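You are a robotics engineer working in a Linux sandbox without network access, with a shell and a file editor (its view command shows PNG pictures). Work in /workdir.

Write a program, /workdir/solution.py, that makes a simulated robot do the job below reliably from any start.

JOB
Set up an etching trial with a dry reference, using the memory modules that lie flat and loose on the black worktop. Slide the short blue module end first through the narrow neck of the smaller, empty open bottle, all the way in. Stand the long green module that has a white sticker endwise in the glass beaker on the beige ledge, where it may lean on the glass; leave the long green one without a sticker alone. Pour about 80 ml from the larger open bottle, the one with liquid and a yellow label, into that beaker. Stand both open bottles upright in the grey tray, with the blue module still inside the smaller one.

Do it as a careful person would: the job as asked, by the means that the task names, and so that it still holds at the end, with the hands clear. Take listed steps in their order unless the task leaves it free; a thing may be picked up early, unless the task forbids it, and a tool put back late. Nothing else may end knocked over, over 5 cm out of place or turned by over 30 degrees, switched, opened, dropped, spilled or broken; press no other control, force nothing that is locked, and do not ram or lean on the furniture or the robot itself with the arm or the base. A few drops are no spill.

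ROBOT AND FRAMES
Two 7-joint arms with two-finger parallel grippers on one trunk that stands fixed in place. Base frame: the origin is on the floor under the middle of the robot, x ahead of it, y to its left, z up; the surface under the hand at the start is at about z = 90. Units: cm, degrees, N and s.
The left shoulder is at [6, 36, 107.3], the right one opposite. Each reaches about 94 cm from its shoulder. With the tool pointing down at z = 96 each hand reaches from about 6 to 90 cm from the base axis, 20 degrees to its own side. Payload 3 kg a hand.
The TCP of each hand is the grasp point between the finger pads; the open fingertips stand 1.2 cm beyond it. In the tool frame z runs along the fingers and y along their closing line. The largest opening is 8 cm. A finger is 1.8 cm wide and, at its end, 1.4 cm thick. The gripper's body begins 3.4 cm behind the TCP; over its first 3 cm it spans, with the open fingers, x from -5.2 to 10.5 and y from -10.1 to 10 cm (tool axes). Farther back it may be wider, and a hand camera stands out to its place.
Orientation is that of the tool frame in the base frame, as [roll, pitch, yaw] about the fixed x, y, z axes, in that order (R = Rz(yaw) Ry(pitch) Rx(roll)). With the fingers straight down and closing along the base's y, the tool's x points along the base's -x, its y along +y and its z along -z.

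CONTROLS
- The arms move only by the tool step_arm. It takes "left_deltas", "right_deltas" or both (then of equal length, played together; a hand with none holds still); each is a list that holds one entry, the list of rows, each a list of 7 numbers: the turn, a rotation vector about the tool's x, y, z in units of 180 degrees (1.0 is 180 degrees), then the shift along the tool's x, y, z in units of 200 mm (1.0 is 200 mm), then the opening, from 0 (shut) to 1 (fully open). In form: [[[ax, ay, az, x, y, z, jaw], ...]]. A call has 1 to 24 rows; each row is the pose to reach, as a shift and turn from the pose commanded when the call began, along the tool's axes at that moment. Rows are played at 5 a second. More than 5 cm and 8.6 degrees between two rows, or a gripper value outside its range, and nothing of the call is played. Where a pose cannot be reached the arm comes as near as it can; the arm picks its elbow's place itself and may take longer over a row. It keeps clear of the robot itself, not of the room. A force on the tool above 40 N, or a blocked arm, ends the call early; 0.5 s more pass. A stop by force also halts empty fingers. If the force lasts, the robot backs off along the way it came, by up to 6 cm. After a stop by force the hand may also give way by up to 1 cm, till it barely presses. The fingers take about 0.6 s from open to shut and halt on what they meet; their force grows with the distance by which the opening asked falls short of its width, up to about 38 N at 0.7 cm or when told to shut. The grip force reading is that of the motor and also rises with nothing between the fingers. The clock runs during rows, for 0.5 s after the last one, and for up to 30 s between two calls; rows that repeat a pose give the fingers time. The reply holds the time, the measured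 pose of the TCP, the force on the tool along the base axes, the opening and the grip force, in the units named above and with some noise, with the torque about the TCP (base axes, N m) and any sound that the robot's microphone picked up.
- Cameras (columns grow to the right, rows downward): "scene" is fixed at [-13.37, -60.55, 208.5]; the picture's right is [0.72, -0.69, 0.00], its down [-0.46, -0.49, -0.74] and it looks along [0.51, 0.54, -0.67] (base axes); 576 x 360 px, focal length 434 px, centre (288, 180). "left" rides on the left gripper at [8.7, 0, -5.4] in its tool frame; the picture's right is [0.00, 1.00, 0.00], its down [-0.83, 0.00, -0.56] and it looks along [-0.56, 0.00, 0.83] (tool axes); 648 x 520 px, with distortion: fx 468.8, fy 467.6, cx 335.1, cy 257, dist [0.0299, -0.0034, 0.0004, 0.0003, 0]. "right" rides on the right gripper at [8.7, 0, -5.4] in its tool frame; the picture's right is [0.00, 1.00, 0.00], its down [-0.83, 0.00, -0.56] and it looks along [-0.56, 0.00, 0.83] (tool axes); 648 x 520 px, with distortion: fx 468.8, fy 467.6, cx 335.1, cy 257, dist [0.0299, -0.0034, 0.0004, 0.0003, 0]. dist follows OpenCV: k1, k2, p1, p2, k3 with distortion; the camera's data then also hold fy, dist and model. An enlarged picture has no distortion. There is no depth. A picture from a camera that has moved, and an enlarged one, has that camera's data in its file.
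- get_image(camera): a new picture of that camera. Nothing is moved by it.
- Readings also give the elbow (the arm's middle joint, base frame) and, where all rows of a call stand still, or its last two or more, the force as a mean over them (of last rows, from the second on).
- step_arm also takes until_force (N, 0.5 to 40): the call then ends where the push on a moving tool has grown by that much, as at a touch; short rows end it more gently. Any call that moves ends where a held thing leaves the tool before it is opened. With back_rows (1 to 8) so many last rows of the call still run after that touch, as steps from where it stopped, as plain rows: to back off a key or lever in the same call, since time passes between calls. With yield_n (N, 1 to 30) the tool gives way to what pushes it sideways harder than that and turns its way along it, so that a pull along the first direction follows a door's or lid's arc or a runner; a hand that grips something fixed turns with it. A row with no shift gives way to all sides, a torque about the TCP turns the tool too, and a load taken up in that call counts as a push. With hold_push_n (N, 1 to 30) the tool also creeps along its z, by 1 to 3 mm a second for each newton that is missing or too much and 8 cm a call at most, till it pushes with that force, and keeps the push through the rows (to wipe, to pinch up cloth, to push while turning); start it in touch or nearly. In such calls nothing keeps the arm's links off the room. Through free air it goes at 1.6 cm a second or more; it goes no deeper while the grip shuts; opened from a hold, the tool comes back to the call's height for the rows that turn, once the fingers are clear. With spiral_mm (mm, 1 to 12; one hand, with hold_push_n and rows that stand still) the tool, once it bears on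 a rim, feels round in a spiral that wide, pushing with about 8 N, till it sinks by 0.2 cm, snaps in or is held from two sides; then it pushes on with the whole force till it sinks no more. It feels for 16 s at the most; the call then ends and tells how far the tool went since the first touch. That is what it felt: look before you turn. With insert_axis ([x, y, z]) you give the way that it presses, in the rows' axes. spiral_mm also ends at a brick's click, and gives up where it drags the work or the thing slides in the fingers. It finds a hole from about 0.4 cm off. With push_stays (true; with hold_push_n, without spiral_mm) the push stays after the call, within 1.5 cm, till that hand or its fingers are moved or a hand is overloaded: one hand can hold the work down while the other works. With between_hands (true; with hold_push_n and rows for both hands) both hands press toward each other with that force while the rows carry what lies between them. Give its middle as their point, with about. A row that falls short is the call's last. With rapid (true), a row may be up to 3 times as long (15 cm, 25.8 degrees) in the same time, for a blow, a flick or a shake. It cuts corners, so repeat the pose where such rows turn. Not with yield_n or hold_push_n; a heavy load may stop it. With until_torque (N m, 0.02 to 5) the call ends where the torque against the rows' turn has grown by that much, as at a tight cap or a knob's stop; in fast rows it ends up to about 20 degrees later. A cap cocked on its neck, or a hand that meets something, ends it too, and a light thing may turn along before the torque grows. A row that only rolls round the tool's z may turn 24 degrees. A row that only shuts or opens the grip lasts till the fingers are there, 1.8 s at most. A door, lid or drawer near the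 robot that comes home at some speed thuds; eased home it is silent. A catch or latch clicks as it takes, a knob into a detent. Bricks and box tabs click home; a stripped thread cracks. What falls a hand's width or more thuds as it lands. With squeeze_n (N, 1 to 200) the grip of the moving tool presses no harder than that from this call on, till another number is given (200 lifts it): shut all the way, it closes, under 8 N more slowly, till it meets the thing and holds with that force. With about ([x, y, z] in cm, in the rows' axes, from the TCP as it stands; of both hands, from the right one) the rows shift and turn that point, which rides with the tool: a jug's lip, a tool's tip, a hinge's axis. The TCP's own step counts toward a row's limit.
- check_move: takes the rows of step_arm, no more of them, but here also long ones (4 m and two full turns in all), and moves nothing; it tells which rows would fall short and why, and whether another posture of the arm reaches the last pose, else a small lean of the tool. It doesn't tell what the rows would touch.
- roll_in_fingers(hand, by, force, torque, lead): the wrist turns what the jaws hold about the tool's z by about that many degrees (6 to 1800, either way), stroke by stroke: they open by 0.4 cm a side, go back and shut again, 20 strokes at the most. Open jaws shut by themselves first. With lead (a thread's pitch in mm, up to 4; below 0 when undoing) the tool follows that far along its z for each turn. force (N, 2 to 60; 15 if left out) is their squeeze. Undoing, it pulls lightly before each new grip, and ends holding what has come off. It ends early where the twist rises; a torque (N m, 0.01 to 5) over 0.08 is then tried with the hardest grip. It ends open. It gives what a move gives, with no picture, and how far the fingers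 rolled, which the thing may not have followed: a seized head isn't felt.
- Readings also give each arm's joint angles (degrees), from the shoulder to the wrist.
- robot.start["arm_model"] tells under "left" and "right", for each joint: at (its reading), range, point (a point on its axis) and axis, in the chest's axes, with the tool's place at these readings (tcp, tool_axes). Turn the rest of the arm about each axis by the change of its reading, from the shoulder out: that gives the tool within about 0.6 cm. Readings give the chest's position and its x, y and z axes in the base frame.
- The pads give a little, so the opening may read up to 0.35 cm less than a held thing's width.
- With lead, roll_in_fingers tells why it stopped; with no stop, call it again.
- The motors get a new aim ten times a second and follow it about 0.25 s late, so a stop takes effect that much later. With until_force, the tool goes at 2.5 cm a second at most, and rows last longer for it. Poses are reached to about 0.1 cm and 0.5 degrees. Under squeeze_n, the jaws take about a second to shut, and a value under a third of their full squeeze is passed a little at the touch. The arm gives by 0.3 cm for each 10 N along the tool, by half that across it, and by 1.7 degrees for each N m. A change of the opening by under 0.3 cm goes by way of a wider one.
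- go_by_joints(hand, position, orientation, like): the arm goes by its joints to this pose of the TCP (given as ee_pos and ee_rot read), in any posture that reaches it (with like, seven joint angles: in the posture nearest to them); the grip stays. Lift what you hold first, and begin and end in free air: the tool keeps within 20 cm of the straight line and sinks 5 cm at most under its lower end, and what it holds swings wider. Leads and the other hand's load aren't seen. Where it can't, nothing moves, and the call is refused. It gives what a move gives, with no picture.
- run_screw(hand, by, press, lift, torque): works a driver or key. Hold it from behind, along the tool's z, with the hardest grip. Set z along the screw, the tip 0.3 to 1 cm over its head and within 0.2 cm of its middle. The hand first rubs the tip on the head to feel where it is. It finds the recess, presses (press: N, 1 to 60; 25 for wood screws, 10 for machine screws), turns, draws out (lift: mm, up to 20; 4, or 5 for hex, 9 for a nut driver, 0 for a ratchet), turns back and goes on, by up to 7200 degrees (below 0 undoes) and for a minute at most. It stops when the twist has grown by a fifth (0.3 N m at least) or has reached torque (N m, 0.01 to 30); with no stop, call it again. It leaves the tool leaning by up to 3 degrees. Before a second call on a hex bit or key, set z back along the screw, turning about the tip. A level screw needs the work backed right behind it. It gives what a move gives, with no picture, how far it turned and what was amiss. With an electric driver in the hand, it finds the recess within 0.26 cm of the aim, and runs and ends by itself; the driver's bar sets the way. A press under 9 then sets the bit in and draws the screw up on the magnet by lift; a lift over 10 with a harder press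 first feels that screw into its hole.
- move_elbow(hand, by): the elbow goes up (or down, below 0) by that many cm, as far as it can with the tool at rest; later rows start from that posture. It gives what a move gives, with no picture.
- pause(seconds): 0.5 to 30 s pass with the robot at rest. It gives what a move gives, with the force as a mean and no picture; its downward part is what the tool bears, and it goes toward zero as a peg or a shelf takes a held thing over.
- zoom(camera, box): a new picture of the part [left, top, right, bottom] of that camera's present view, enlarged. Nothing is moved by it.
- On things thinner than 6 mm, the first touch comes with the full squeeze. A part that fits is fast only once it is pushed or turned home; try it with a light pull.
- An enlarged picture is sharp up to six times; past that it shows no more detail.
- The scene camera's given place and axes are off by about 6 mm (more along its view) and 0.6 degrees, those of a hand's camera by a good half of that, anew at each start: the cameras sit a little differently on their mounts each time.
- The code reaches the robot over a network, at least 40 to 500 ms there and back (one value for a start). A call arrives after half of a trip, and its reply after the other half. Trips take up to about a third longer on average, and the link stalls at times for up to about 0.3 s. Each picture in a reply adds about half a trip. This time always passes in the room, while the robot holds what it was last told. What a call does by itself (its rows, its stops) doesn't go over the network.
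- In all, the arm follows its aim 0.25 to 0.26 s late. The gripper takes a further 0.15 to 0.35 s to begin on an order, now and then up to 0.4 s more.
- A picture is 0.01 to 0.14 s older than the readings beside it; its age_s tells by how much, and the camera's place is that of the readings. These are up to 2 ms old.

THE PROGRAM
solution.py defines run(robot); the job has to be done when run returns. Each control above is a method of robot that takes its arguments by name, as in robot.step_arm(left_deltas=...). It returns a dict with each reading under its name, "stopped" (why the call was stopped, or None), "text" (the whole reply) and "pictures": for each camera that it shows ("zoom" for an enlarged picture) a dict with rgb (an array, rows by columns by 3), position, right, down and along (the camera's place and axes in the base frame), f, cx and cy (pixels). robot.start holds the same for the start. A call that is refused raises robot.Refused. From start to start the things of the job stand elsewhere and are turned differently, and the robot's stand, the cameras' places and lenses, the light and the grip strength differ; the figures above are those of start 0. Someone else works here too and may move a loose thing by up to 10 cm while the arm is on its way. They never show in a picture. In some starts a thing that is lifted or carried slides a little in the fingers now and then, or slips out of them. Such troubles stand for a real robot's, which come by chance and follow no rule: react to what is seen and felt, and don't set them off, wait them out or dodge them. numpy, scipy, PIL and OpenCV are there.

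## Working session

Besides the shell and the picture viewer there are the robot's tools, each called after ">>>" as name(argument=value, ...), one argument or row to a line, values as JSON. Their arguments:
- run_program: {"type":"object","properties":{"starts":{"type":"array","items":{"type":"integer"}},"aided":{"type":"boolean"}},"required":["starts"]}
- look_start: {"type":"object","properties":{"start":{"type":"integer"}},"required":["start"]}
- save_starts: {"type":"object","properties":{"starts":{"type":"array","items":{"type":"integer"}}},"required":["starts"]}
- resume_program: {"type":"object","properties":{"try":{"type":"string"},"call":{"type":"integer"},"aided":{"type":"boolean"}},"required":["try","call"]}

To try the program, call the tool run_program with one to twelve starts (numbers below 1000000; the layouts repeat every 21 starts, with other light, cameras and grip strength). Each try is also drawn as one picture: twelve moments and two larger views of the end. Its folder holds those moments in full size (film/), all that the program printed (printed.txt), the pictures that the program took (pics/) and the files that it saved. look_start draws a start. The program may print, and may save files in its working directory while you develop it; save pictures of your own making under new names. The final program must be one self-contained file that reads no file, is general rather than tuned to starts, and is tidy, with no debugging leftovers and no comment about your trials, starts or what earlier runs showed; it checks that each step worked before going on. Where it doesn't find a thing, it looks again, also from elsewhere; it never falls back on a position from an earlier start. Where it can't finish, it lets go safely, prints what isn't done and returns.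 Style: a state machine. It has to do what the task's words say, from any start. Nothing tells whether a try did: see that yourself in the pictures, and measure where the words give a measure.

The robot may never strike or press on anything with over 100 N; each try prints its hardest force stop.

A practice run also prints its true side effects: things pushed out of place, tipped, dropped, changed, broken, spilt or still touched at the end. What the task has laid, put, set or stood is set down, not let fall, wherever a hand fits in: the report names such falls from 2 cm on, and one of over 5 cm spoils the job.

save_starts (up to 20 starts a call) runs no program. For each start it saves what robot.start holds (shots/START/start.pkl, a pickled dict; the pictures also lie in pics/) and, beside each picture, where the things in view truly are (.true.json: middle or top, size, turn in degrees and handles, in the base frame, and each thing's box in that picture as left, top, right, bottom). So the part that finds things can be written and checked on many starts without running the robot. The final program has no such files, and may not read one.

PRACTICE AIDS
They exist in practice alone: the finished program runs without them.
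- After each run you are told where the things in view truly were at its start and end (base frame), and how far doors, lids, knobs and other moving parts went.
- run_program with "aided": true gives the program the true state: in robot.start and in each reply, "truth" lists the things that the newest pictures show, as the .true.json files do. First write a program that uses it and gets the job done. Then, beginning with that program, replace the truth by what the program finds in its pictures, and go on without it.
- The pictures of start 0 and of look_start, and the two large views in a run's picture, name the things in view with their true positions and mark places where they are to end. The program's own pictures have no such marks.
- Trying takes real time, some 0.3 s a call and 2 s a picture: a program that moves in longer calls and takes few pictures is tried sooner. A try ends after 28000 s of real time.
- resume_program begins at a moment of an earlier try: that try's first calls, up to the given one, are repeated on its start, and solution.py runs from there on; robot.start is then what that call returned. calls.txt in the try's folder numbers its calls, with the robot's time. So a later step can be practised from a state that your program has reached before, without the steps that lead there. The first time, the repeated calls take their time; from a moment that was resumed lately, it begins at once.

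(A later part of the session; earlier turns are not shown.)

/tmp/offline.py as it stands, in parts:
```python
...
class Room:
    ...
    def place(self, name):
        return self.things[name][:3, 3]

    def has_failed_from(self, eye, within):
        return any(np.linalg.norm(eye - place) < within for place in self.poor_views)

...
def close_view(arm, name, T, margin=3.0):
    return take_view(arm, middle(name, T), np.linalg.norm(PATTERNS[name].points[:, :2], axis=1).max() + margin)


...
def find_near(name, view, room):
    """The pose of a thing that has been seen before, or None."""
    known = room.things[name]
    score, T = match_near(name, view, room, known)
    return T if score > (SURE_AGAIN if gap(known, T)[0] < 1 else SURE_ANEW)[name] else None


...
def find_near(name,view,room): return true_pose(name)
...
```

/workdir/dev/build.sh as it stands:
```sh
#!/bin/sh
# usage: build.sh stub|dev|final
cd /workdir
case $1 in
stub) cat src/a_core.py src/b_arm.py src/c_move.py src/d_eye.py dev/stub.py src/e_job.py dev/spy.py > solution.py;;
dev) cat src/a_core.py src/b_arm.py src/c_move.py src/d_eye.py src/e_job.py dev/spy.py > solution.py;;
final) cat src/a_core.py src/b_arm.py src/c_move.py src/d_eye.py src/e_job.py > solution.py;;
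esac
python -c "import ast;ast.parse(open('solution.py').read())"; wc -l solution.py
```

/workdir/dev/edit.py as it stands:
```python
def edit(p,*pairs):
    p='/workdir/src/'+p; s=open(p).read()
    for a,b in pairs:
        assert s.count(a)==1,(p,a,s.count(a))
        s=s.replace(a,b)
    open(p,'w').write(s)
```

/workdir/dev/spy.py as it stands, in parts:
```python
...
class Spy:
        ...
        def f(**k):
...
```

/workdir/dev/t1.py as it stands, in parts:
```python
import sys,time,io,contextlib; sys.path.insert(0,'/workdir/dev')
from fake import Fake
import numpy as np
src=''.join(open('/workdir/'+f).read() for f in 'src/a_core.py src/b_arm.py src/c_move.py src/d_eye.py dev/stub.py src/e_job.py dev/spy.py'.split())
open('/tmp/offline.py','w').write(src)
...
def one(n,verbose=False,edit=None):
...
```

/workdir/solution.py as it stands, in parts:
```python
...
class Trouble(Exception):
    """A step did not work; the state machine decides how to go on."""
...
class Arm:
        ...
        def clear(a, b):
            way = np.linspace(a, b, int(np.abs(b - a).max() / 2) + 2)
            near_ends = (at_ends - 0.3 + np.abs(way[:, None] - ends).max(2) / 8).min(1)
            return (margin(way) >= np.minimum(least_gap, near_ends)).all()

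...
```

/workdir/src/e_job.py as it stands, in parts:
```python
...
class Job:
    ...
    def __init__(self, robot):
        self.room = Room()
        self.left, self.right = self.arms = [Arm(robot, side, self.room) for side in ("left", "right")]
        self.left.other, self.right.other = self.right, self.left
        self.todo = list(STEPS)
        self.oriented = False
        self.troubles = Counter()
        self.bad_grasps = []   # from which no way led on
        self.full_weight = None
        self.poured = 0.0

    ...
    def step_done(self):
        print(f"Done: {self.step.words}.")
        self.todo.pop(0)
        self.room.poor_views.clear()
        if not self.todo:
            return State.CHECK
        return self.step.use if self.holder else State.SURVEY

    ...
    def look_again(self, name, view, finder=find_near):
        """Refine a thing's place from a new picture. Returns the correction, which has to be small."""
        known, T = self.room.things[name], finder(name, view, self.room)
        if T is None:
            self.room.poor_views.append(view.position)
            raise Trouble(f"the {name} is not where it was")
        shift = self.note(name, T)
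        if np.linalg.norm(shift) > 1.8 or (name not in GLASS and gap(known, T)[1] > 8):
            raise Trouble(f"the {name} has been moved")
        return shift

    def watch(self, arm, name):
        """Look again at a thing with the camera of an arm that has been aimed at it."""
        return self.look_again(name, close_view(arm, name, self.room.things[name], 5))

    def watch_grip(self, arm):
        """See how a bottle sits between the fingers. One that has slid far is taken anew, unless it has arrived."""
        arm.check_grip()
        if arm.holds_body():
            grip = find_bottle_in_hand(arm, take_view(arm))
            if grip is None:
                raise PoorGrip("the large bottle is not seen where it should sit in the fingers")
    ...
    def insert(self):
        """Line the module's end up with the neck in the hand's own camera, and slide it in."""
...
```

```bash
cd /workdir; for n in 224 230 243 256 269 282 295 308; do cut -c1-40 runs/032_start424/pics/${n}_zoom.json; echo; done
python - <<'E'
import sys; sys.path.insert(0,'/workdir/dev'); from edit import edit
edit('e_job.py',('''        """Look again at a thing with the camera of an arm that has been aimed at it."""
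        return self.look_again(name, close_view(arm, name, self.room.things[name], 5))
''','''        """Look again at a thing with the camera of an arm that has been aimed at it.

        A miss tells nothing if this very view has missed the thing before, and a search then found it in place.
        """
        view = close_view(arm, name, self.room.things[name], 5)
        if self.room.has_failed_from(view.position, 2) and find_near(name, view, self.room) is None:
            return np.zeros(3)
        return self.look_again(name, view)
'''))
E
cat > dev/t6.py <<'E'
"""the tray is not seen from a watch view that hides much of it"""
import sys; sys.path.insert(0,'/workdir/dev')
import t1, t3, numpy as np
def ed(f):
    t3.ed(f); ns=f.ns; near=ns['find_near']
    def fn(name,view,room):
        arm=view.arm
        if name in('tray','beaker') and arm.other.grip:
            pts=ns['apply'](room.things[name],ns['PATTERNS'][name].points); rays=np.linspace(pts,view.position,60)[1:-8]; b=ns['hiding_balls'](arm)
            h=ns['hidden_share'](rays,b[:,:3],b[:,3]); ns['print']('%s%d'%(name[0],100*h))
            if h>float(sys.argv[1]): return None
        return near(name,view,room)
    ns['find_near']=fn; ns['Job'].look_again.__defaults__=(fn,) if ns['Job'].look_again.__defaults__ else None
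    near_code=near.__code__
    import types; near2=types.FunctionType(near_code,ns); 
if __name__=='__main__':
    for n in sys.argv[2:]: t1.one(int(n),False,ed)
E
grep -n "look_again" dev/spy.py
export OMP_NUM_THREADS=1; (timeout 550 python -u dev/t6.py 0.25 424 6 | sed 's/> </ /g' > /tmp/a.txt &  timeout 550 python -u dev/t6.py 0.25 2 8 17 | sed 's/> </ /g' > /tmp/b.txt; wait); cat /tmp/a.txt /tmp/b.txt
```

```text
{"position": [1.49, -57.93, 132.03], "ri

{"position": [1.53, -57.93, 132.02], "ri

{"position": [1.42, -58.16, 131.88], "ri

{"position": [1.52, -58.08, 132.01], "ri

{"position": [1.42, -58.1, 132.02], "rig

{"position": [1.45, -58.08, 132.01], "ri

{"position": [1.42, -58.17, 132.03], "ri

{"position": [1.43, -58.17, 132.0], "rig

424 |pi l c1.9 y90 p20 s37 |po l c3.8 y74 p20 tw30 h2 s18 l c3.8 y89 p20 tw60 h2 s34 l c3.6 y59 p20 tw30 h2 s20 <b0 b0 b0 b0 b0 b0> |st l c5.2 y149 p20 h6 s34 <t28 STOW: the tray is not where it was> |re |st l c5.2 y149 p20 h6 s34 <t16 t39 STOW: the tray is not where it was> |re |st l c4.2 y105 p20 h2 s37 <t0 t27 STOW: the tray is not where it was> |re |st l c5.2 y120 p20 h6 s40 <t8 t24> |pi l c1.0 y-59 p90 s30 |st l c4.3 y-60 p90 h5 s32 <t4 t4 t29 STOW: the tray is not where it was> |re |st l c4.3 y-60 p90 h3 s28 <STOW: there is no way to the tray with this grasp> |re |pi l c2.7 y29 p90 s36 |st l c4.5 y59 p90 h3 s21 <t0 t0 t0 t2 The job is done. END real 109> go 96
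6 |pi l c1.5 y45 p20 s27 |po l c2.2 y44 p20 tw0 h2 s28 <b0 b0 b0 b6> |st l c3.5 y44 p20 h2 s40 <t0 t0 t47 STOW: the tray is not where it was> |re |st l c4.8 y44 p20 h6 s53 <t45 STOW: the tray is not where it was> |re |st l c4.8 y44 p20 h6 s53 <t55 STOW: the tray is not where it was> |re |st l c4.8 y44 p20 h6 s53 <t56 STOW: the tray is not where it was> |re |st l c4.8 y44 p20 h6 s53 <t35 STOW: the tray is not where it was> |re |st l c4.8 y44 p20 h6 s53 <t16 t16> |pi r c0.5 y-90 p90 s32 |st r c3.6 y-120 p90 h2 s33 <t0 t0 t0 t13 The job is done. END real 16> go 57
2 |pi l c2.4 y59 p20 s18 |po l c2.5 y60 p20 tw0 h2 s18 <b0 b0 b0 b0 b0> |st l c5.1 y-150 p20 h2 s20 <t0 t50 STOW: the tray is not where it was> |re |st l c5.4 y-160 p20 h5 s18 <t0 t28 STOW: the tray is not where it was> |re |st l c5.4 y-145 p20 h6 s25 <t12 t24> |pi l c1.1 y29 p90 s32 |st l c3.8 y30 p90 h2 s39 <t0 t0 t0 t14 The job is done. END real 26> go 49
8 |pi l c0.8 y119 p20 s35 |po l c5.2 y60 p20 tw0 h2 s35 <b0 b0 b0 b0 b0 b10 b17> |st l c4.9 y60 p20 h5 s34 <t0 t36 STOW: the tray is not where it was> |re |st l c4.8 y60 p20 h6 s34 <t33 STOW: the tray is not where it was> |re |st l c4.8 y60 p20 h6 s34 <t24 t21> |pi r c0.9 y-149 p90 s26 |st r c3.6 y-119 p90 h2 s27 <t0 t0 t20 The job is done. END real 55> go 58
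17 |pi l c0.9 y105 p20 s46 |po l c2.7 y90 p20 tw0 h2 s40 <b21 b0 b0 b31 POUR: the beaker is not where it was> |re |po l c2.9 y74 p20 tw0 h2 s36 l c3.0 y89 p20 tw30 h2 s48 <b0 b0 b0 b0 b1 b1 b48 b50> |st l c3.6 y89 p20 h2 s27 <t0 t0 t0 t20> |pi r c2.3 y-120 p70 s49 |st r c3.1 y-120 p70 h2 s50 <t0 t0 t0 t5 The job is done. END real 20> go 47
```

```bash
cd /workdir; python - <<'E'
import sys; sys.path.insert(0,'/workdir/dev'); from edit import edit
edit('e_job.py',('''        A miss tells nothing if this very view has missed the thing before, and a search then found it in place.
        """
        view = close_view(arm, name, self.room.things[name], 5)
        if self.room.has_failed_from(view.position, 2) and find_near(name, view, self.room) is None:
''','''        Once it has been missed twice, and found from elsewhere each time, a further miss means that it is hidden.
        """
        view = close_view(arm, name, self.room.things[name], 5)
        if self.misses[name] >= 2 and find_near(name, view, self.room) is None:
'''),
('''            self.room.poor_views.append(view.position)
            raise Trouble(f"the {name} is not where it was")
''','''            self.misses[name] += 1
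            self.room.poor_views.append(view.position)
            raise Trouble(f"the {name} is not seen where it was")
'''),
('''        self.troubles = Counter()
        self.bad_grasps = []   # from which no way led on
''','''        self.troubles = Counter()
        self.misses = Counter()   # of each thing, in the present step
        self.bad_grasps = []      # from which no way led on
'''),
('''        self.room.poor_views.clear()
''','''        self.misses.clear()
        self.room.poor_views.clear()
'''))
E
export OMP_NUM_THREADS=1; (timeout 550 python -u dev/t6.py 0.08 424 6 | sed 's/> </ /g' > /tmp/a.txt &  timeout 550 python -u dev/t6.py 0.15 2 8 17 | sed 's/> </ /g' > /tmp/b.txt; wait); cat /tmp/a.txt /tmp/b.txt; dev/build.sh final; awk 'length>120' solution.py
```

```text
424 |pi l c1.9 y90 p20 s37 |po l c3.8 y74 p20 tw30 h2 s18 l c3.8 y89 p20 tw60 h2 s34 l c3.6 y59 p20 tw30 h2 s20 <b0 b0 b0 b0 b0 b0> |st l c5.2 y149 p20 h6 s34 <t28 STOW: the tray is not seen where it was> |re |st l c5.2 y149 p20 h6 s34 <t16 STOW: the tray is not seen where it was> |re |st l c5.2 y149 p20 h6 s34 <t39 t0 t0 t50 t50> |pi l c1.0 y-59 p90 s30 |st l c4.3 y-60 p90 h5 s32 <t4 t4 t29 STOW: the tray is not seen where it was> |re |st l c4.3 y-60 p90 h3 s28 <STOW: there is no way to the tray with this grasp> |re |pi l c2.7 y29 p90 s36 |st l c4.5 y59 p90 h3 s21 <t0 t0 t0 t2 The job is done. END real 124> go 86
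6 |pi l c1.5 y45 p20 s27 |po l c2.2 y44 p20 tw0 h2 s28 <b0 b0 b0 b6> |st l c3.5 y44 p20 h2 s40 <t0 t0 t47 STOW: the tray is not seen where it was> |re |st l c4.8 y44 p20 h6 s53 <t45 STOW: the tray is not seen where it was> |re |st l c4.8 y44 p20 h6 s53 <t55 t55> |pi r c0.5 y-90 p90 s32 |st r c3.6 y-120 p90 h2 s33 <t0 t0 t0 t13 STOW: the tray is not seen where it was> |re |st r c5.2 y-120 p90 h6 s58 <t18 STOW: the tray is not seen where it was> |re |st r c5.2 y-120 p90 h6 s58 <t36 t25 t29 t36 The job is done. END real 23> go 47
2 |pi l c2.4 y59 p20 s18 |po l c2.5 y60 p20 tw0 h2 s18 <b0 b0 b0 b0 b0> |st l c5.1 y-150 p20 h2 s20 <t0 t50 STOW: the tray is not seen where it was> |re |st l c5.4 y-160 p20 h5 s18 <t0 t28 STOW: the tray is not seen where it was> |re |st l c5.4 y-145 p20 h6 s25 <t12 t12 t24> |pi l c1.1 y29 p90 s32 |st l c3.8 y30 p90 h2 s39 <t0 t0 t0 t14 The job is done. END real 35> go 49
8 |pi l c0.8 y119 p20 s35 |po l c5.2 y60 p20 tw0 h2 s35 <b0 b0 b0 b0 b0 b10 b17 POUR: the beaker is not seen where it was> |re |po l c4.3 y60 p20 tw0 h5 s56 <b0 b0 b0 b10 b17 POUR: the beaker is not seen where it was> |re |po l c4.1 y60 p20 tw0 h5 s56 <b0 b0 b0 b0 b0 b0 b10 b10 b17> |st l c4.9 y60 p20 h5 s34 <t0 t36 STOW: the tray is not seen where it was> |re |st l c4.8 y60 p20 h6 s34 <t33 STOW: the tray is not seen where it was> |re |st l c4.8 y60 p20 h6 s34 <t24 t21> |pi r c0.9 y-149 p90 s26 |st r c3.5 y-119 p90 h2 s27 <t0 t0 t20 STOW: the tray is not seen where it was> |re |st r c5.7 y-119 p90 h6 s38 <t9 t20 STOW: the tray is not seen where it was> |re |st r c4.7 y-120 p90 h6 s25 <t10 t10 t0 t0 t0 t0 t14 t14 The job is done. END real 70> go 93
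17 |pi l c0.9 y105 p20 s46 |po l c2.7 y90 p20 tw0 h2 s40 <b21 POUR: the beaker is not seen where it was> |re |po l c2.7 y90 p20 tw0 h2 s40 <b21 POUR: the beaker is not seen where it was> |re |po l c2.7 y90 p20 tw0 h2 s40 <b21 b0 b0 b0 b0 b31 b32> |st l c3.8 y89 p20 h2 s30 <t0 t0 t0 t20 STOW: the tray is not seen where it was> |re |st l c4.8 y89 p20 h6 s60 <t40 STOW: the tray is not seen where it was> |re |st l c4.8 y89 p20 h6 s60 <t36 t36> |pi r c2.3 y-120 p70 s49 |st r c3.1 y-120 p70 h2 s50 <t0 t0 t0 t5 The job is done. END real 33> go 74
1899 solution.py
```

>>> run_program(
  starts=[445,448,449,454,455,456,457,459,460,461,443,447],
)

```text
start 445: the program ran to its end; ended at 633 s after 239 calls; force stops 0; side effects: none; picture: runs/034_start445/film.png
truly, at the start (base frame, cm): laptop memory module middle [58.6, -20.7, 90.5], turned 72.0 degrees; sample bottle top [42.4, -19.4, 90.4], turned 66.0 degrees; column stand middle [88.9, 6.9, 118.0], turned -90.0 degrees; memory module middle [60.1, -19.0, 90.2], turned -99.0 degrees; beaker top [48.5, 6.5, 90.4], turned -59.0 degrees; etchant bottle middle [27.7, 16.7, 96.8], turned 82.0 degrees; lab beaker middle [48.4, 6.7, 94.7], turned -59.0 degrees; laptop tray middle [29.6, -10.0, 91.6], turned -84.0 degrees; sample bottle middle [42.4, -19.4, 94.7], turned 66.0 degrees; luer socket middle [75.7, -24.1, 110.2], turned -86.0 degrees; luer collar middle [75.6, -24.6, 109.2], turned -86.0 degrees; luer socket middle [72.1, -9.7, 114.5], turned -91.0 degrees; luer collar middle [72.1, -9.5, 113.6], turned -91.0 degrees; bluish PTFE tubing middle [71.9, 11.5, 105.7]; thick silicone tubing middle [74.6, -28.0, 102.3]; luer collar middle [74.6, 9.6, 108.0], turned -150.0 degrees
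truly, at the end (base frame, cm): laptop memory module middle [29.8, -14.7, 94.2], turned 109.0 degrees; sample bottle top [29.6, -14.5, 90.8], turned 69.0 degrees; column stand middle [88.9, 6.9, 118.0], turned -90.0 degrees; memory module middle [49.3, 6.5, 96.3], turned 1.0 degrees; beaker top [48.5, 6.5, 90.4], turned -59.0 degrees; etchant bottle middle [29.2, -5.8, 97.2], turned 127.0 degrees; lab beaker middle [48.4, 6.6, 94.7], turned -59.0 degrees; laptop tray middle [29.6, -10.0, 91.6], turned -84.0 degrees; sample bottle middle [29.6, -14.5, 95.1], turned 69.0 degrees; pump plug middle [45.7, -62.7, 107.0], turned -90.0 degrees; pump speed dial middle [79.1, -25.5, 108.0], turned to 129.6 degrees (shut 0.0, open 270.0)
truly, parts that move: pump speed dial turns from 0 (shut) to 270 (open) degrees: 129.6 at the start, 129.6 to 129.6 on the way, 129.6 at the end; white tube clamp turns from 0 (shut) to 60 (open) degrees: -0 at the start, -0 to -0 on the way, -0 at the end; pump rotor turns from 0 (shut) to 360 (open) degrees: -0 at the start, -0 to -0 on the way, -0 at the end; tube clamp catch slides from 0 (shut) to 5 (open) mm: -0 at the start, -0 to -0 on the way, -0 at the end
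Done: the blue module into the small bottle.
Done: the green module into the beaker.
At 86.5 degrees 41 ml have been poured.
At 90.9 degrees 75 ml have been poured.
Done: 80 ml into the beaker.
Done: the large bottle into the tray.
STOW: the tray is not seen where it was
STOW: the tray is not seen where it was
Done: the small bottle into the tray.
The job is done.

start 448: the program ran to its end; ended at 571 s after 221 calls; force stops 0; side effects: none; picture: runs/034_start448/film.png
truly, at the start (base frame, cm): laptop memory module middle [63.6, -5.7, 90.5], turned 72.0 degrees; sample bottle top [54.6, -20.0, 90.4], turned -32.0 degrees; column stand middle [93.9, 21.9, 118.0], turned -90.0 degrees; memory module middle [65.1, -4.0, 90.2], turned -99.0 degrees; beaker top [53.5, 15.5, 90.4], turned 1.0 degrees; etchant bottle middle [42.7, 24.6, 96.8], turned -7.0 degrees; lab beaker middle [53.3, 15.5, 94.7], turned 1.0 degrees; laptop tray middle [40.9, 6.1, 91.6], turned 93.0 degrees; sample bottle middle [54.6, -20.0, 94.7], turned -32.0 degrees; pump plug middle [50.7, -47.7, 107.0], turned -90.0 degrees; luer socket middle [80.7, -9.1, 110.2], turned -86.0 degrees; luer collar middle [80.6, -9.7, 109.2], turned -86.0 degrees; thick silicone tubing middle [79.6, -13.0, 102.3]; thin PTFE tubing middle [79.5, -1.9, 115.4]; pump speed dial middle [84.1, -10.5, 108.0], turned to 129.6 degrees (shut 0.0, open 270.0); pump power switch middle [83.5, -10.7, 104.7], turned to 14.0 degrees (shut -14.0, open 14.0)
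truly, at the end (base frame, cm): laptop memory module middle [41.3, 2.2, 94.2], turned -88.0 degrees; sample bottle top [41.4, 1.9, 90.8], turned -32.0 degrees; column stand middle [93.9, 21.9, 118.0], turned -90.0 degrees; memory module middle [54.3, 15.5, 96.2], turned 1.0 degrees; beaker top [53.5, 15.5, 90.4], turned 1.0 degrees; etchant bottle middle [40.7, 9.9, 97.2], turned -127.0 degrees; lab beaker middle [53.3, 15.5, 94.7], turned 1.0 degrees; laptop tray middle [40.9, 6.1, 91.6], turned 93.0 degrees; sample bottle middle [41.4, 1.9, 95.1], turned -32.0 degrees; pump plug middle [50.7, -47.7, 107.0], turned -90.0 degrees; thin PTFE tubing middle [84.6, 16.3, 116.0]; luer collar middle [80.4, 11.1, 107.8], turned -145.0 degrees; blue ported cap middle [76.7, 19.1, 97.6], turned -90.0 degrees; thin PTFE tubing middle [88.8, 22.0, 117.0]; blue ported cap middle [76.4, 25.0, 96.6], turned -90.0 degrees; memory module middle [68.8, 24.0, 93.3], turned -116.0 degrees
truly, parts that move: pump speed dial turns from 0 (shut) to 270 (open) degrees: 129.6 at the start, 129.6 to 129.6 on the way, 129.6 at the end; pump power switch turns from -14 (shut) to 14 (open) degrees: 14 at the start, 14 to 14 on the way, 14 at the end; white tube clamp turns from 0 (shut) to 60 (open) degrees: -0 at the start, -0 to -0 on the way, -0 at the end; tube clamp catch slides from 0 (shut) to 5 (open) mm: -0 at the start, -0 to -0 on the way, -0 at the end; pump rotor turns from 0 (shut) to 360 (open) degrees: -0 at the start, -0 to -0 on the way, -0 at the end; max key slides from 0 (shut) to 2 (open) mm: -0 at the start, -0 to -0 on the way, -0 at the end; zero key slides from 0 (shut) to 2 (open) mm: -0 at the start, -0 to -0 on the way, -0 at the end
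Done: the blue module into the small bottle.
Done: the green module into the beaker.
At 86.5 degrees 44 ml have been poured.
At 90.7 degrees 79 ml have been poured.
Done: 80 ml into the beaker.
Done: the large bottle into the tray.
Done: the small bottle into the tray.
The job is done.

start 449: the program ran to its end; ended at 613 s after 212 calls; force stops 0; side effects: none; picture: runs/034_start449/film.png
truly, at the start (base frame, cm): laptop memory module middle [63.6, -0.7, 90.5], turned 72.0 degrees; sample bottle top [44.9, -19.2, 90.4], turned 54.0 degrees; column stand middle [93.9, 26.9, 118.0], turned -90.0 degrees; memory module middle [65.1, 1.0, 90.2], turned -99.0 degrees; beaker top [51.7, 2.7, 90.4], turned -80.0 degrees; etchant bottle middle [37.7, 37.9, 96.8], turned -134.0 degrees; lab beaker middle [51.7, 2.9, 94.7], turned -80.0 degrees; laptop tray middle [36.0, 9.3, 91.6], turned -85.0 degrees; sample bottle middle [44.9, -19.2, 94.7], turned 54.0 degrees; luer socket middle [77.1, 10.3, 114.5], turned -91.0 degrees; luer collar middle [77.1, 10.5, 113.6], turned -91.0 degrees; bluish PTFE tubing middle [76.9, 31.5, 105.7]; white vent plug middle [75.8, 24.8, 103.4], turned -90.0 degrees; thick silicone tubing middle [77.7, 12.4, 108.7]; bluish PTFE tubing middle [77.9, 21.7, 105.7]; luer collar middle [79.6, 29.6, 108.0], turned -150.0 degrees
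truly, at the end (base frame, cm): laptop memory module middle [36.6, 4.5, 94.2], turned 125.0 degrees; sample bottle top [36.6, 4.7, 90.8], turned 85.0 degrees; column stand middle [93.9, 26.9, 118.0], turned -90.0 degrees; memory module middle [52.4, 2.5, 96.3], turned -20.0 degrees; beaker top [51.7, 2.7, 90.4], turned -80.0 degrees; etchant bottle middle [35.2, 13.3, 97.2], turned 166.0 degrees; lab beaker middle [51.7, 2.9, 94.7], turned -80.0 degrees; laptop tray middle [36.0, 9.3, 91.6], turned -85.0 degrees; sample bottle middle [36.6, 4.7, 95.1], turned 85.0 degrees; thin PTFE tubing middle [84.6, 21.3, 116.0]; luer collar middle [80.4, 16.2, 107.8], turned -145.0 degrees; blue ported cap middle [76.6, 24.2, 97.6], turned -90.0 degrees; pump plug middle [50.7, -42.7, 107.0], turned -90.0 degrees; thin PTFE tubing middle [88.8, 27.1, 117.0]; blue ported cap middle [76.3, 30.0, 96.6], turned -90.0 degrees; memory module middle [68.8, 29.1, 93.3], turned -116.0 degrees
truly, parts that move: white tube clamp turns from 0 (shut) to 60 (open) degrees: -0 at the start, -0 to -0 on the way, -0 at the end; pump speed dial turns from 0 (shut) to 270 (open) degrees: 129.6 at the start, 129.6 to 129.6 on the way, 129.6 at the end; pump rotor turns from 0 (shut) to 360 (open) degrees: -0 at the start, -0 to -0 on the way, -0 at the end; tube clamp catch slides from 0 (shut) to 5 (open) mm: -0 at the start, -0 to -0 on the way, -0 at the end
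Done: the blue module into the small bottle.
Done: the green module into the beaker.
At 86.5 degrees 46 ml have been poured.
At 90.4 degrees 67 ml have been poured.
At 91.9 degrees 80 ml have been poured.
Done: 80 ml into the beaker.
Done: the large bottle into the tray.
Done: the small bottle into the tray.
The job is done.

start 454: the program ran to its end; ended at 575 s after 232 calls; force stops 0; side effects: none; picture: runs/034_start454/film.png
truly, at the start (base frame, cm): laptop memory module middle [63.6, -5.7, 90.5], turned 72.0 degrees; sample bottle top [43.5, -27.3, 90.4], turned 23.0 degrees; column stand middle [93.9, 21.9, 118.0], turned -90.0 degrees; memory module middle [65.1, -4.0, 90.2], turned -99.0 degrees; beaker top [51.0, 12.1, 90.4], turned 102.0 degrees; etchant bottle middle [48.8, 24.3, 96.8], turned -142.0 degrees; lab beaker middle [51.0, 11.9, 94.7], turned 102.0 degrees; laptop tray middle [34.8, 1.8, 91.6], turned 71.0 degrees; sample bottle middle [43.5, -27.3, 94.7], turned 23.0 degrees; luer socket middle [77.1, 5.2, 114.5], turned -91.0 degrees; luer collar middle [77.1, 5.5, 113.6], turned -91.0 degrees; thin PTFE tubing middle [79.5, -1.9, 115.4]; pump plug middle [50.7, -47.7, 107.0], turned -90.0 degrees; thick silicone tubing middle [77.7, 7.4, 108.7]; luer socket middle [80.7, -9.1, 110.2], turned -86.0 degrees; white vent plug middle [75.8, 19.8, 103.4], turned -90.0 degrees
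truly, at the end (base frame, cm): laptop memory module middle [33.2, -2.6, 94.2], turned 67.0 degrees; sample bottle top [33.4, -2.6, 90.8], turned 22.0 degrees; column stand middle [93.9, 21.9, 118.0], turned -90.0 degrees; memory module middle [51.8, 12.2, 96.3], turned 6.0 degrees; beaker top [51.0, 12.1, 90.4], turned 102.0 degrees; etchant bottle middle [35.9, 5.5, 97.2], turned 172.0 degrees; lab beaker middle [51.0, 11.9, 94.7], turned 102.0 degrees; laptop tray middle [34.8, 1.8, 91.6], turned 71.0 degrees; sample bottle middle [33.4, -2.6, 95.1], turned 22.0 degrees; pump plug middle [50.7, -47.7, 107.0], turned -90.0 degrees
truly, parts that move: pump speed dial turns from 0 (shut) to 270 (open) degrees: 129.6 at the start, 129.6 to 129.6 on the way, 129.6 at the end; white tube clamp turns from 0 (shut) to 60 (open) degrees: -0 at the start, -0 to -0 on the way, -0 at the end; pump rotor turns from 0 (shut) to 360 (open) degrees: -0 at the start, -0 to -0 on the way, -0 at the end; max key slides from 0 (shut) to 2 (open) mm: -0 at the start, -0 to -0 on the way, -0 at the end; tube clamp catch slides from 0 (shut) to 5 (open) mm: -0 at the start, -0 to -0 on the way, -0 at the end; pump power switch turns from -14 (shut) to 14 (open) degrees: 14 at the start, 14 to 14 on the way, 14 at the end
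Done: the blue module into the small bottle.
Done: the green module into the beaker.
At 86.5 degrees 38 ml have been poured.
At 91.4 degrees 76 ml have been poured.
Done: 80 ml into the beaker.
STOW: the large bottle is better carried to the tray by its neck
Done: the large bottle into the tray.
Done: the small bottle into the tray.
The job is done.

start 455: the program ran to its end; ended at 624 s after 235 calls; force stops 0; side effects: none; picture: runs/034_start455/film.png
truly, at the start (base frame, cm): laptop memory module middle [68.6, -5.7, 90.5], turned 72.0 degrees; sample bottle top [43.3, -9.1, 90.4], turned 111.0 degrees; column stand middle [98.9, 21.9, 118.0], turned -90.0 degrees; memory module middle [70.1, -4.0, 90.2], turned -99.0 degrees; beaker top [57.7, 13.1, 90.4], turned 65.0 degrees; etchant bottle middle [36.0, 30.1, 96.8], turned 164.0 degrees; lab beaker middle [57.6, 12.9, 94.7], turned 65.0 degrees; laptop tray middle [42.1, 10.3, 91.6], turned 93.0 degrees; sample bottle middle [43.3, -9.1, 94.7], turned 111.0 degrees; luer socket middle [85.7, -9.1, 110.2], turned -86.0 degrees; luer collar middle [85.6, -9.7, 109.2], turned -86.0 degrees; bluish PTFE tubing middle [81.9, 26.5, 105.7]; luer socket middle [82.1, 5.2, 114.5], turned -91.0 degrees; white vent plug middle [80.8, 19.8, 103.4], turned -90.0 degrees; luer collar middle [84.6, 24.6, 108.0], turned -150.0 degrees; luer socket middle [85.1, 23.7, 108.1], turned -150.0 degrees
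truly, at the end (base frame, cm): laptop memory module middle [42.2, 5.8, 94.2], turned 108.0 degrees; sample bottle top [42.2, 6.0, 90.8], turned 111.0 degrees; column stand middle [98.9, 21.9, 118.0], turned -90.0 degrees; memory module middle [58.5, 12.9, 96.3], turned -12.0 degrees; beaker top [57.7, 13.1, 90.4], turned 65.0 degrees; etchant bottle middle [41.5, 13.5, 97.2], turned -145.0 degrees; lab beaker middle [57.6, 12.9, 94.7], turned 65.0 degrees; laptop tray middle [42.1, 10.3, 91.6], turned 93.0 degrees; sample bottle middle [42.2, 6.0, 95.1], turned 111.0 degrees; pump plug middle [55.7, -47.7, 107.0], turned -90.0 degrees
truly, parts that move: pump speed dial turns from 0 (shut) to 270 (open) degrees: 129.6 at the start, 129.6 to 129.6 on the way, 129.6 at the end; pump power switch turns from -14 (shut) to 14 (open) degrees: 14 at the start, 14 to 14 on the way, 14 at the end; white tube clamp turns from 0 (shut) to 60 (open) degrees: -0 at the start, -0 to -0 on the way, -0 at the end; tube clamp catch slides from 0 (shut) to 5 (open) mm: -0 at the start, -0 to -0 on the way, -0 at the end; pump rotor turns from 0 (shut) to 360 (open) degrees: -0 at the start, -0 to -0 on the way, -0 at the end
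Done: the blue module into the small bottle.
Done: the green module into the beaker.
At 86.5 degrees 45 ml have been poured.
At 90.5 degrees 57 ml have been poured.
At 93.2 degrees 78 ml have been poured.
Done: 80 ml into the beaker.
Done: the large bottle into the tray.
STOW: the right arm stopped: stopped in row 12 (right hand): the held thing left the tool; the commanded pose is now the measured one
Done: the small bottle into the tray.
The job is done.

start 456: the program ran to its end; ended at 543 s after 206 calls; force stops 0; side effects: none; picture: runs/034_start456/film.png
truly, at the start (base frame, cm): laptop memory module middle [63.6, -10.7, 90.5], turned 72.0 degrees; sample bottle top [44.5, -31.9, 90.4], turned -33.0 degrees; column stand middle [93.9, 16.9, 118.0], turned -90.0 degrees; memory module middle [65.1, -9.0, 90.2], turned -99.0 degrees; beaker top [48.0, -6.0, 90.4], turned -124.0 degrees; etchant bottle middle [52.7, 19.5, 96.8], turned 113.0 degrees; lab beaker middle [48.1, -5.9, 94.7], turned -124.0 degrees; laptop tray middle [33.5, -15.9, 91.6], turned 82.0 degrees; sample bottle middle [44.5, -31.9, 94.7], turned -33.0 degrees; pump plug middle [50.7, -52.7, 107.0], turned -90.0 degrees; luer socket middle [77.1, 0.3, 114.5], turned -91.0 degrees; luer collar middle [77.1, 0.5, 113.6], turned -91.0 degrees; thick silicone tubing middle [77.7, 2.4, 108.7]; luer collar middle [76.8, 1.0, 105.6], turned -84.0 degrees; luer socket middle [76.3, 0.8, 104.8], turned -84.0 degrees; luer collar middle [80.4, 6.2, 107.8], turned -145.0 degrees
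truly, at the end (base frame, cm): laptop memory module middle [32.9, -19.9, 94.3], turned 57.0 degrees; column stand middle [93.9, 16.9, 118.0], turned -90.0 degrees; memory module middle [48.8, -6.1, 96.3], turned -5.0 degrees; etchant bottle middle [34.1, -12.0, 97.2], turned 39.0 degrees; lab beaker middle [48.1, -5.8, 94.7], turned -124.0 degrees; laptop tray middle [33.5, -15.9, 91.6], turned 82.0 degrees; sample bottle middle [33.0, -20.2, 95.1], turned -33.0 degrees; pump plug middle [50.7, -52.7, 107.0], turned -90.0 degrees; pump speed dial middle [84.1, -15.5, 108.0], turned to 129.6 degrees (shut 0.0, open 270.0)
truly, parts that move: pump speed dial turns from 0 (shut) to 270 (open) degrees: 129.6 at the start, 129.6 to 129.6 on the way, 129.6 at the end; white tube clamp turns from 0 (shut) to 60 (open) degrees: -0 at the start, -0 to -0 on the way, -0 at the end; pump rotor turns from 0 (shut) to 360 (open) degrees: -0 at the start, -0 to -0 on the way, -0 at the end; tube clamp catch slides from 0 (shut) to 5 (open) mm: -0 at the start, -0 to -0 on the way, -0 at the end; max key slides from 0 (shut) to 2 (open) mm: -0 at the start, -0 to -0 on the way, -0 at the end; pump power switch turns from -14 (shut) to 14 (open) degrees: 14 at the start, 14 to 14 on the way, 14 at the end; zero key slides from 0 (shut) to 2 (open) mm: -0 at the start, -0 to -0 on the way, -0 at the end
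Done: the blue module into the small bottle.
Done: the green module into the beaker.
At 86.5 degrees 46 ml have been poured.
At 90.4 degrees 73 ml have been poured.
At 91.2 degrees 80 ml have been poured.
Done: 80 ml into the beaker.
Done: the large bottle into the tray.
Done: the small bottle into the tray.
The job is done.

start 457: the program ran to its end; ended at 467 s after 193 calls; force stops 0; side effects: none; picture: runs/034_start457/film.png
truly, at the start (base frame, cm): laptop memory module middle [68.6, -10.7, 90.5], turned 72.0 degrees; column stand middle [98.9, 16.9, 118.0], turned -90.0 degrees; memory module middle [70.1, -9.0, 90.2], turned -99.0 degrees; beaker top [58.4, 14.4, 90.4], turned 153.0 degrees; etchant bottle middle [45.9, 14.6, 96.8], turned 6.0 degrees; lab beaker middle [58.6, 14.3, 94.7], turned 153.0 degrees; laptop tray middle [40.7, -8.1, 91.6], turned -82.0 degrees; sample bottle middle [55.1, -27.3, 94.7], turned -105.0 degrees; pump plug middle [55.7, -52.7, 107.0], turned -90.0 degrees; thin PTFE tubing middle [84.5, -6.9, 115.4]; white vent plug middle [80.8, 14.8, 103.4], turned -90.0 degrees; thick silicone tubing middle [82.7, 2.4, 108.7]; bluish PTFE tubing middle [82.9, 11.7, 105.7]; bluish PTFE tubing middle [81.9, 21.5, 105.7]; luer collar middle [81.8, 0.9, 105.6], turned -84.0 degrees; luer socket middle [81.3, 0.7, 104.8], turned -84.0 degrees
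truly, at the end (base frame, cm): laptop memory module middle [41.2, -12.7, 94.3], turned -145.0 degrees; sample bottle top [41.5, -12.6, 90.8], turned -105.0 degrees; column stand middle [98.9, 16.9, 118.0], turned -90.0 degrees; memory module middle [59.1, 14.0, 96.3], turned -28.0 degrees; beaker top [58.4, 14.4, 90.4], turned 153.0 degrees; etchant bottle middle [40.0, -4.6, 97.2], turned 6.0 degrees; lab beaker middle [58.6, 14.3, 94.7], turned 153.0 degrees; laptop tray middle [40.7, -8.1, 91.6], turned -82.0 degrees; sample bottle middle [41.5, -12.6, 95.1], turned -105.0 degrees; pump plug middle [55.7, -52.7, 107.0], turned -90.0 degrees
truly, parts that move: pump speed dial turns from 0 (shut) to 270 (open) degrees: 129.6 at the start, 129.6 to 129.6 on the way, 129.6 at the end; pump power switch turns from -14 (shut) to 14 (open) degrees: 14 at the start, 14 to 14 on the way, 14 at the end; max key slides from 0 (shut) to 2 (open) mm: -0 at the start, -0 to -0 on the way, -0 at the end; white tube clamp turns from 0 (shut) to 60 (open) degrees: -0 at the start, -0 to -0 on the way, -0 at the end; pump rotor turns from 0 (shut) to 360 (open) degrees: -0 at the start, -0 to -0 on the way, -0 at the end; tube clamp catch slides from 0 (shut) to 5 (open) mm: -0 at the start, -0 to -0 on the way, -0 at the end
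Done: the blue module into the small bottle.
Done: the green module into the beaker.
At 86.5 degrees 46 ml have been poured.
At 90.4 degrees 82 ml have been poured.
Done: 80 ml into the beaker.
Done: the large bottle into the tray.
Done: the small bottle into the tray.
The job is done.

start 459: the program ran to its end; ended at 735 s after 270 calls; force stops 0; side effects: none; picture: runs/034_start459/film.png
truly, at the start (base frame, cm): laptop memory module middle [63.6, -5.7, 90.5], turned 72.0 degrees; sample bottle top [51.2, -16.2, 90.4], turned -167.0 degrees; column stand middle [93.9, 21.9, 118.0], turned -90.0 degrees; memory module middle [65.1, -4.0, 90.2], turned -99.0 degrees; beaker top [53.6, 3.9, 90.4], turned 136.0 degrees; etchant bottle middle [37.0, 26.2, 96.8], turned 10.0 degrees; lab beaker middle [53.7, 3.8, 94.7], turned 136.0 degrees; laptop tray middle [33.6, -12.0, 91.6], turned -83.0 degrees; sample bottle middle [51.2, -16.2, 94.7], turned -167.0 degrees; pump plug middle [50.7, -47.7, 107.0], turned -90.0 degrees; luer socket middle [77.1, 5.3, 114.5], turned -91.0 degrees; luer collar middle [77.1, 5.5, 113.6], turned -91.0 degrees; thick silicone tubing middle [79.6, -13.0, 102.3]; pump cord middle [72.8, -27.2, 91.8]; thin PTFE tubing middle [79.5, -1.9, 115.4]; thick silicone tubing middle [77.7, 7.4, 108.7]
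truly, at the end (base frame, cm): laptop memory module middle [34.2, -16.8, 94.2], turned 60.0 degrees; sample bottle top [34.3, -16.5, 90.8], turned -167.0 degrees; column stand middle [93.9, 21.9, 118.0], turned -90.0 degrees; memory module middle [54.1, 3.2, 96.3], turned -65.0 degrees; beaker top [53.6, 3.9, 90.4], turned 136.0 degrees; etchant bottle middle [33.6, -8.6, 97.2], turned -107.0 degrees; lab beaker middle [53.7, 3.8, 94.7], turned 136.0 degrees; laptop tray middle [33.6, -12.0, 91.6], turned -83.0 degrees; sample bottle middle [34.3, -16.5, 95.1], turned -167.0 degrees; pump plug middle [50.7, -47.7, 107.0], turned -90.0 degrees; thin PTFE tubing middle [84.6, 16.3, 116.0]; luer collar middle [80.4, 11.2, 107.8], turned -145.0 degrees; blue ported cap middle [76.6, 19.2, 97.6], turned -90.0 degrees; thin PTFE tubing middle [88.8, 22.1, 117.0]; blue ported cap middle [76.3, 25.0, 96.6], turned -90.0 degrees; memory module middle [68.8, 24.1, 93.3], turned -116.0 degrees
truly, parts that move: pump speed dial turns from 0 (shut) to 270 (open) degrees: 129.6 at the start, 129.6 to 129.6 on the way, 129.6 at the end; white tube clamp turns from 0 (shut) to 60 (open) degrees: -0 at the start, -0 to -0 on the way, -0 at the end; pump power switch turns from -14 (shut) to 14 (open) degrees: 14 at the start, 14 to 14 on the way, 14 at the end; max key slides from 0 (shut) to 2 (open) mm: -0 at the start, -0 to -0 on the way, -0 at the end; tube clamp catch slides from 0 (shut) to 5 (open) mm: -0 at the start, -0 to -0 on the way, -0 at the end; reverse key slides from 0 (shut) to 2 (open) mm: -0 at the start, -0 to -0 on the way, -0 at the end; zero key slides from 0 (shut) to 2 (open) mm: -0 at the start, -0 to -0 on the way, -0 at the end
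INSERT: the sample is not seen where it was
Done: the blue module into the small bottle.
Done: the green module into the beaker.
At 86.5 degrees 32 ml have been poured.
At 91.7 degrees 67 ml have been poured.
At 93.1 degrees 77 ml have been poured.
Done: 80 ml into the beaker.
Done: the large bottle into the tray.
Done: the small bottle into the tray.
The job is done.

start 460: the program ran to its end; ended at 569 s after 223 calls; force stops 0; side effects: none; picture: runs/034_start460/film.png
truly, at the start (base frame, cm): laptop memory module middle [63.6, -5.7, 90.5], turned 72.0 degrees; column stand middle [93.9, 21.9, 118.0], turned -90.0 degrees; memory module middle [65.1, -4.0, 90.2], turned -99.0 degrees; beaker top [52.4, 4.1, 90.4], turned 64.0 degrees; etchant bottle middle [46.1, 19.8, 96.8], turned -98.0 degrees; lab beaker middle [52.3, 3.9, 94.7], turned 64.0 degrees; laptop tray middle [33.7, -4.1, 91.6], turned 95.0 degrees; sample bottle middle [42.1, -29.9, 94.7], turned -13.0 degrees; luer socket middle [77.1, 5.2, 114.5], turned -91.0 degrees; luer collar middle [77.1, 5.5, 113.6], turned -91.0 degrees; thick silicone tubing middle [77.7, 7.4, 108.7]; thin PTFE tubing middle [84.6, 16.3, 116.0]; thin PTFE tubing middle [79.5, -1.9, 115.4]; bluish PTFE tubing middle [77.9, 16.7, 105.7]; luer socket middle [79.5, 14.4, 107.0], turned -145.0 degrees; luer collar middle [80.4, 11.1, 107.8], turned -145.0 degrees
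truly, at the end (base frame, cm): laptop memory module middle [34.0, -8.0, 94.2], turned 149.0 degrees; sample bottle top [34.1, -8.3, 90.8], turned -43.0 degrees; column stand middle [93.9, 21.9, 118.0], turned -90.0 degrees; memory module middle [53.2, 3.9, 96.3], turned -13.0 degrees; beaker top [52.4, 4.1, 90.4], turned 64.0 degrees; etchant bottle middle [33.4, -0.6, 97.2], turned -94.0 degrees; lab beaker middle [52.3, 3.9, 94.7], turned 64.0 degrees; laptop tray middle [33.7, -4.1, 91.6], turned 95.0 degrees; sample bottle middle [34.1, -8.3, 95.1], turned -43.0 degrees; pump plug middle [50.7, -47.7, 107.0], turned -90.0 degrees; memory module middle [68.8, 24.0, 93.3], turned -116.0 degrees
truly, parts that move: white tube clamp turns from 0 (shut) to 60 (open) degrees: -0 at the start, -0 to -0 on the way, -0 at the end; tube clamp catch slides from 0 (shut) to 5 (open) mm: -0 at the start, -0 to -0 on the way, -0 at the end; max key slides from 0 (shut) to 2 (open) mm: -0 at the start, -0 to -0 on the way, -0 at the end; pump rotor turns from 0 (shut) to 360 (open) degrees: -0 at the start, -0 to -0 on the way, -0 at the end; pump speed dial turns from 0 (shut) to 270 (open) degrees: 129.6 at the start, 129.6 to 129.6 on the way, 129.6 at the end; pump power switch turns from -14 (shut) to 14 (open) degrees: 14 at the start, 14 to 14 on the way, 14 at the end; zero key slides from 0 (shut) to 2 (open) mm: -0 at the start, -0 to -0 on the way, -0 at the end; reverse key slides from 0 (shut) to 2 (open) mm: -0 at the start, -0 to -0 on the way, -0 at the end
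Done: the blue module into the small bottle.
Done: the green module into the beaker.
At 86.5 degrees 24 ml have been poured.
At 91.7 degrees 73 ml have been poured.
At 92.5 degrees 80 ml have been poured.
Done: 80 ml into the beaker.
Done: the large bottle into the tray.
Done: the small bottle into the tray.
The job is done.

start 461: the program ran to its end; ended at 593 s after 238 calls; force stops 0; side effects: none; picture: runs/034_start461/film.png
truly, at the start (base frame, cm): laptop memory module middle [58.6, -10.7, 90.5], turned 72.0 degrees; sample bottle top [42.4, -30.0, 90.4], turned 13.0 degrees; column stand middle [88.9, 16.9, 118.0], turned -90.0 degrees; memory module middle [60.1, -9.0, 90.2], turned -99.0 degrees; beaker top [45.8, 8.9, 90.4], turned 147.0 degrees; lab beaker middle [45.9, 8.8, 94.7], turned 147.0 degrees; laptop tray middle [29.5, -1.7, 91.6], turned -98.0 degrees; sample bottle middle [42.4, -30.0, 94.7], turned 13.0 degrees; luer socket middle [75.7, -14.1, 110.2], turned -86.0 degrees; thin PTFE tubing middle [79.6, 11.3, 116.0]; luer collar middle [75.6, -14.6, 109.2], turned -86.0 degrees; luer collar middle [74.6, 19.6, 108.0], turned -150.0 degrees; luer socket middle [75.1, 18.7, 108.1], turned -150.0 degrees; bluish PTFE tubing middle [71.9, 21.5, 105.7]; luer socket middle [72.1, 0.3, 114.5], turned -91.0 degrees; luer collar middle [72.1, 0.5, 113.6], turned -91.0 degrees
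truly, at the end (base frame, cm): laptop memory module middle [28.8, -6.0, 94.2], turned -152.0 degrees; sample bottle top [28.8, -6.2, 90.8], turned 13.0 degrees; column stand middle [88.9, 16.9, 118.0], turned -90.0 degrees; memory module middle [46.7, 8.8, 96.3], turned 0.0 degrees; beaker top [45.8, 8.9, 90.4], turned 147.0 degrees; etchant bottle middle [29.6, 2.1, 97.2], turned 114.0 degrees; lab beaker middle [45.9, 8.8, 94.7], turned 147.0 degrees; laptop tray middle [29.5, -1.7, 91.6], turned -98.0 degrees; sample bottle middle [28.8, -6.2, 95.1], turned 13.0 degrees; flow cell middle [66.8, 7.2, 94.3], turned -112.0 degrees; memory module middle [63.3, -6.3, 90.1], turned -99.0 degrees; blue ported cap middle [71.6, 14.2, 97.6], turned -90.0 degrees; blue ported cap middle [74.4, 4.2, 97.6], turned -90.0 degrees; memory module middle [63.8, 19.1, 93.3], turned -116.0 degrees; white tube clamp middle [74.8, -11.9, 98.8], turned to -0.0 degrees (shut 0.0, open 60.0); thick silicone tubing middle [83.2, -0.8, 114.5]
truly, parts that move: pump speed dial turns from 0 (shut) to 270 (open) degrees: 129.6 at the start, 129.6 to 129.6 on the way, 129.6 at the end; pump power switch turns from -14 (shut) to 14 (open) degrees: 14 at the start, 14 to 14 on the way, 14 at the end; max key slides from 0 (shut) to 2 (open) mm: -0 at the start, -0 to -0 on the way, -0 at the end; zero key slides from 0 (shut) to 2 (open) mm: -0 at the start, -0 to -0 on the way, -0 at the end; white tube clamp turns from 0 (shut) to 60 (open) degrees: -0 at the start, -0 to -0 on the way, -0 at the end; pump rotor turns from 0 (shut) to 360 (open) degrees: -0 at the start, -0 to -0 on the way, -0 at the end; tube clamp catch slides from 0 (shut) to 5 (open) mm: -0 at the start, -0 to -0 on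 the way, -0 at the end
Done: the blue module into the small bottle.
Done: the green module into the beaker.
At 86.5 degrees 34 ml have been poured.
At 91.7 degrees 75 ml have been poured.
Done: 80 ml into the beaker.
Done: the large bottle into the tray.
Done: the small bottle into the tray.
The job is done.

start 443: the program ran to its end; ended at 774 s after 267 calls; force stops 0; side effects: none; picture: runs/034_start443/film.png
truly, at the start (base frame, cm): laptop memory module middle [58.6, -10.7, 90.5], turned 72.0 degrees; sample bottle top [46.9, -25.5, 90.4], turned 133.0 degrees; column stand middle [88.9, 16.9, 118.0], turned -90.0 degrees; memory module middle [60.1, -9.0, 90.2], turned -99.0 degrees; etchant bottle middle [27.1, 19.3, 96.8], turned 92.0 degrees; lab beaker middle [40.1, 12.0, 94.7], turned -53.0 degrees; laptop tray middle [29.4, -22.8, 91.6], turned 60.0 degrees; sample bottle middle [46.9, -25.5, 94.7], turned 133.0 degrees; luer socket middle [72.1, 0.2, 114.5], turned -91.0 degrees; luer collar middle [72.1, 0.5, 113.6], turned -91.0 degrees; pump plug middle [45.7, -52.7, 107.0], turned -90.0 degrees; thick silicone tubing middle [72.7, 2.4, 108.7]; thin PTFE tubing middle [79.6, 11.3, 116.0]; thin PTFE tubing middle [74.5, -6.9, 115.4]; bluish PTFE tubing middle [72.9, 11.7, 105.7]; luer socket middle [74.5, 9.4, 107.0], turned -145.0 degrees
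truly, at the end (base frame, cm): laptop memory module middle [27.1, -26.8, 94.2], turned -88.0 degrees; sample bottle top [27.2, -27.0, 90.8], turned 133.0 degrees; column stand middle [88.9, 16.9, 118.0], turned -90.0 degrees; memory module middle [40.7, 11.3, 96.3], turned -53.0 degrees; beaker top [40.2, 11.9, 90.4], turned -53.0 degrees; etchant bottle middle [31.5, -19.6, 97.2], turned -171.0 degrees; lab beaker middle [40.1, 12.0, 94.7], turned -53.0 degrees; laptop tray middle [29.4, -22.8, 91.6], turned 60.0 degrees; sample bottle middle [27.2, -27.0, 95.1], turned 133.0 degrees; pump plug middle [45.7, -52.7, 107.0], turned -90.0 degrees; pump speed dial middle [79.1, -15.5, 108.0], turned to 129.6 degrees (shut 0.0, open 270.0); thin PTFE tubing middle [79.6, 11.3, 116.0]
truly, parts that move: pump speed dial turns from 0 (shut) to 270 (open) degrees: 129.6 at the start, 129.6 to 129.6 on the way, 129.6 at the end; white tube clamp turns from 0 (shut) to 60 (open) degrees: -0 at the start, -0 to -0 on the way, -0 at the end; pump rotor turns from 0 (shut) to 360 (open) degrees: -0 at the start, -0 to -0 on the way, -0 at the end; tube clamp catch slides from 0 (shut) to 5 (open) mm: -0 at the start, -0 to -0 on the way, -0 at the end
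Done: the blue module into the small bottle.
Done: the green module into the beaker.
At 86.5 degrees 20 ml have been poured.
At 91.7 degrees 73 ml have been poured.
At 92.5 degrees 73 ml have been poured.
At 93.3 degrees 84 ml have been poured.
Done: 80 ml into the beaker.
STOW: the large bottle is not seen where it should sit in the fingers
Done: the large bottle into the tray.
Done: the small bottle into the tray.
The job is done.

start 447: the program ran to its end; ended at 471 s after 184 calls; force stops 0; side effects: none; picture: runs/034_start447/film.png
truly, at the start (base frame, cm): laptop memory module middle [78.6, -10.7, 90.5], turned 72.0 degrees; sample bottle top [51.9, -38.9, 90.4], turned -86.0 degrees; column stand middle [108.9, 16.9, 118.0], turned -90.0 degrees; memory module middle [80.1, -9.0, 90.2], turned -99.0 degrees; etchant bottle middle [51.5, 22.7, 96.8], turned -79.0 degrees; lab beaker middle [63.3, 25.0, 94.7], turned -58.0 degrees; laptop tray middle [60.8, -4.7, 91.6], turned -165.0 degrees; sample bottle middle [51.9, -38.9, 94.7], turned -86.0 degrees; pump plug middle [65.7, -52.7, 107.0], turned -90.0 degrees; bluish PTFE tubing middle [91.9, 21.5, 105.7]; white vent plug middle [90.0, 19.9, 101.4], turned -90.0 degrees; thick silicone tubing middle [94.6, -18.0, 102.3]; memory module middle [83.8, 19.0, 93.3], turned -116.0 degrees; memory module middle [82.9, 22.1, 91.9], turned -116.0 degrees; white vent plug middle [90.8, 14.8, 103.4], turned -90.0 degrees; pump cord middle [87.8, -32.2, 91.8]
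truly, at the end (base frame, cm): laptop memory module middle [56.1, -6.5, 94.2], turned 58.0 degrees; sample bottle top [56.1, -6.3, 90.8], turned -86.0 degrees; column stand middle [108.9, 16.9, 118.0], turned -90.0 degrees; memory module middle [63.4, 24.1, 96.2], turned -88.0 degrees; etchant bottle middle [64.2, -3.6, 97.2], turned -108.0 degrees; lab beaker middle [63.3, 25.0, 94.7], turned -58.0 degrees; laptop tray middle [60.8, -4.7, 91.6], turned -165.0 degrees; sample bottle middle [56.1, -6.3, 95.1], turned -86.0 degrees; pump plug middle [65.7, -52.7, 107.0], turned -90.0 degrees
truly, parts that move: pump speed dial turns from 0 (shut) to 270 (open) degrees: 129.6 at the start, 129.6 to 129.6 on the way, 129.6 at the end; white tube clamp turns from 0 (shut) to 60 (open) degrees: -0 at the start, -0 to -0 on the way, -0 at the end; tube clamp catch slides from 0 (shut) to 5 (open) mm: -0 at the start, -0 to -0 on the way, -0 at the end
Done: the blue module into the small bottle.
Done: the green module into the beaker.
At 86.5 degrees 33 ml have been poured.
At 91.7 degrees 77 ml have been poured.
Done: 80 ml into the beaker.
Done: the large bottle into the tray.
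Done: the small bottle into the tray.
The job is done.
```

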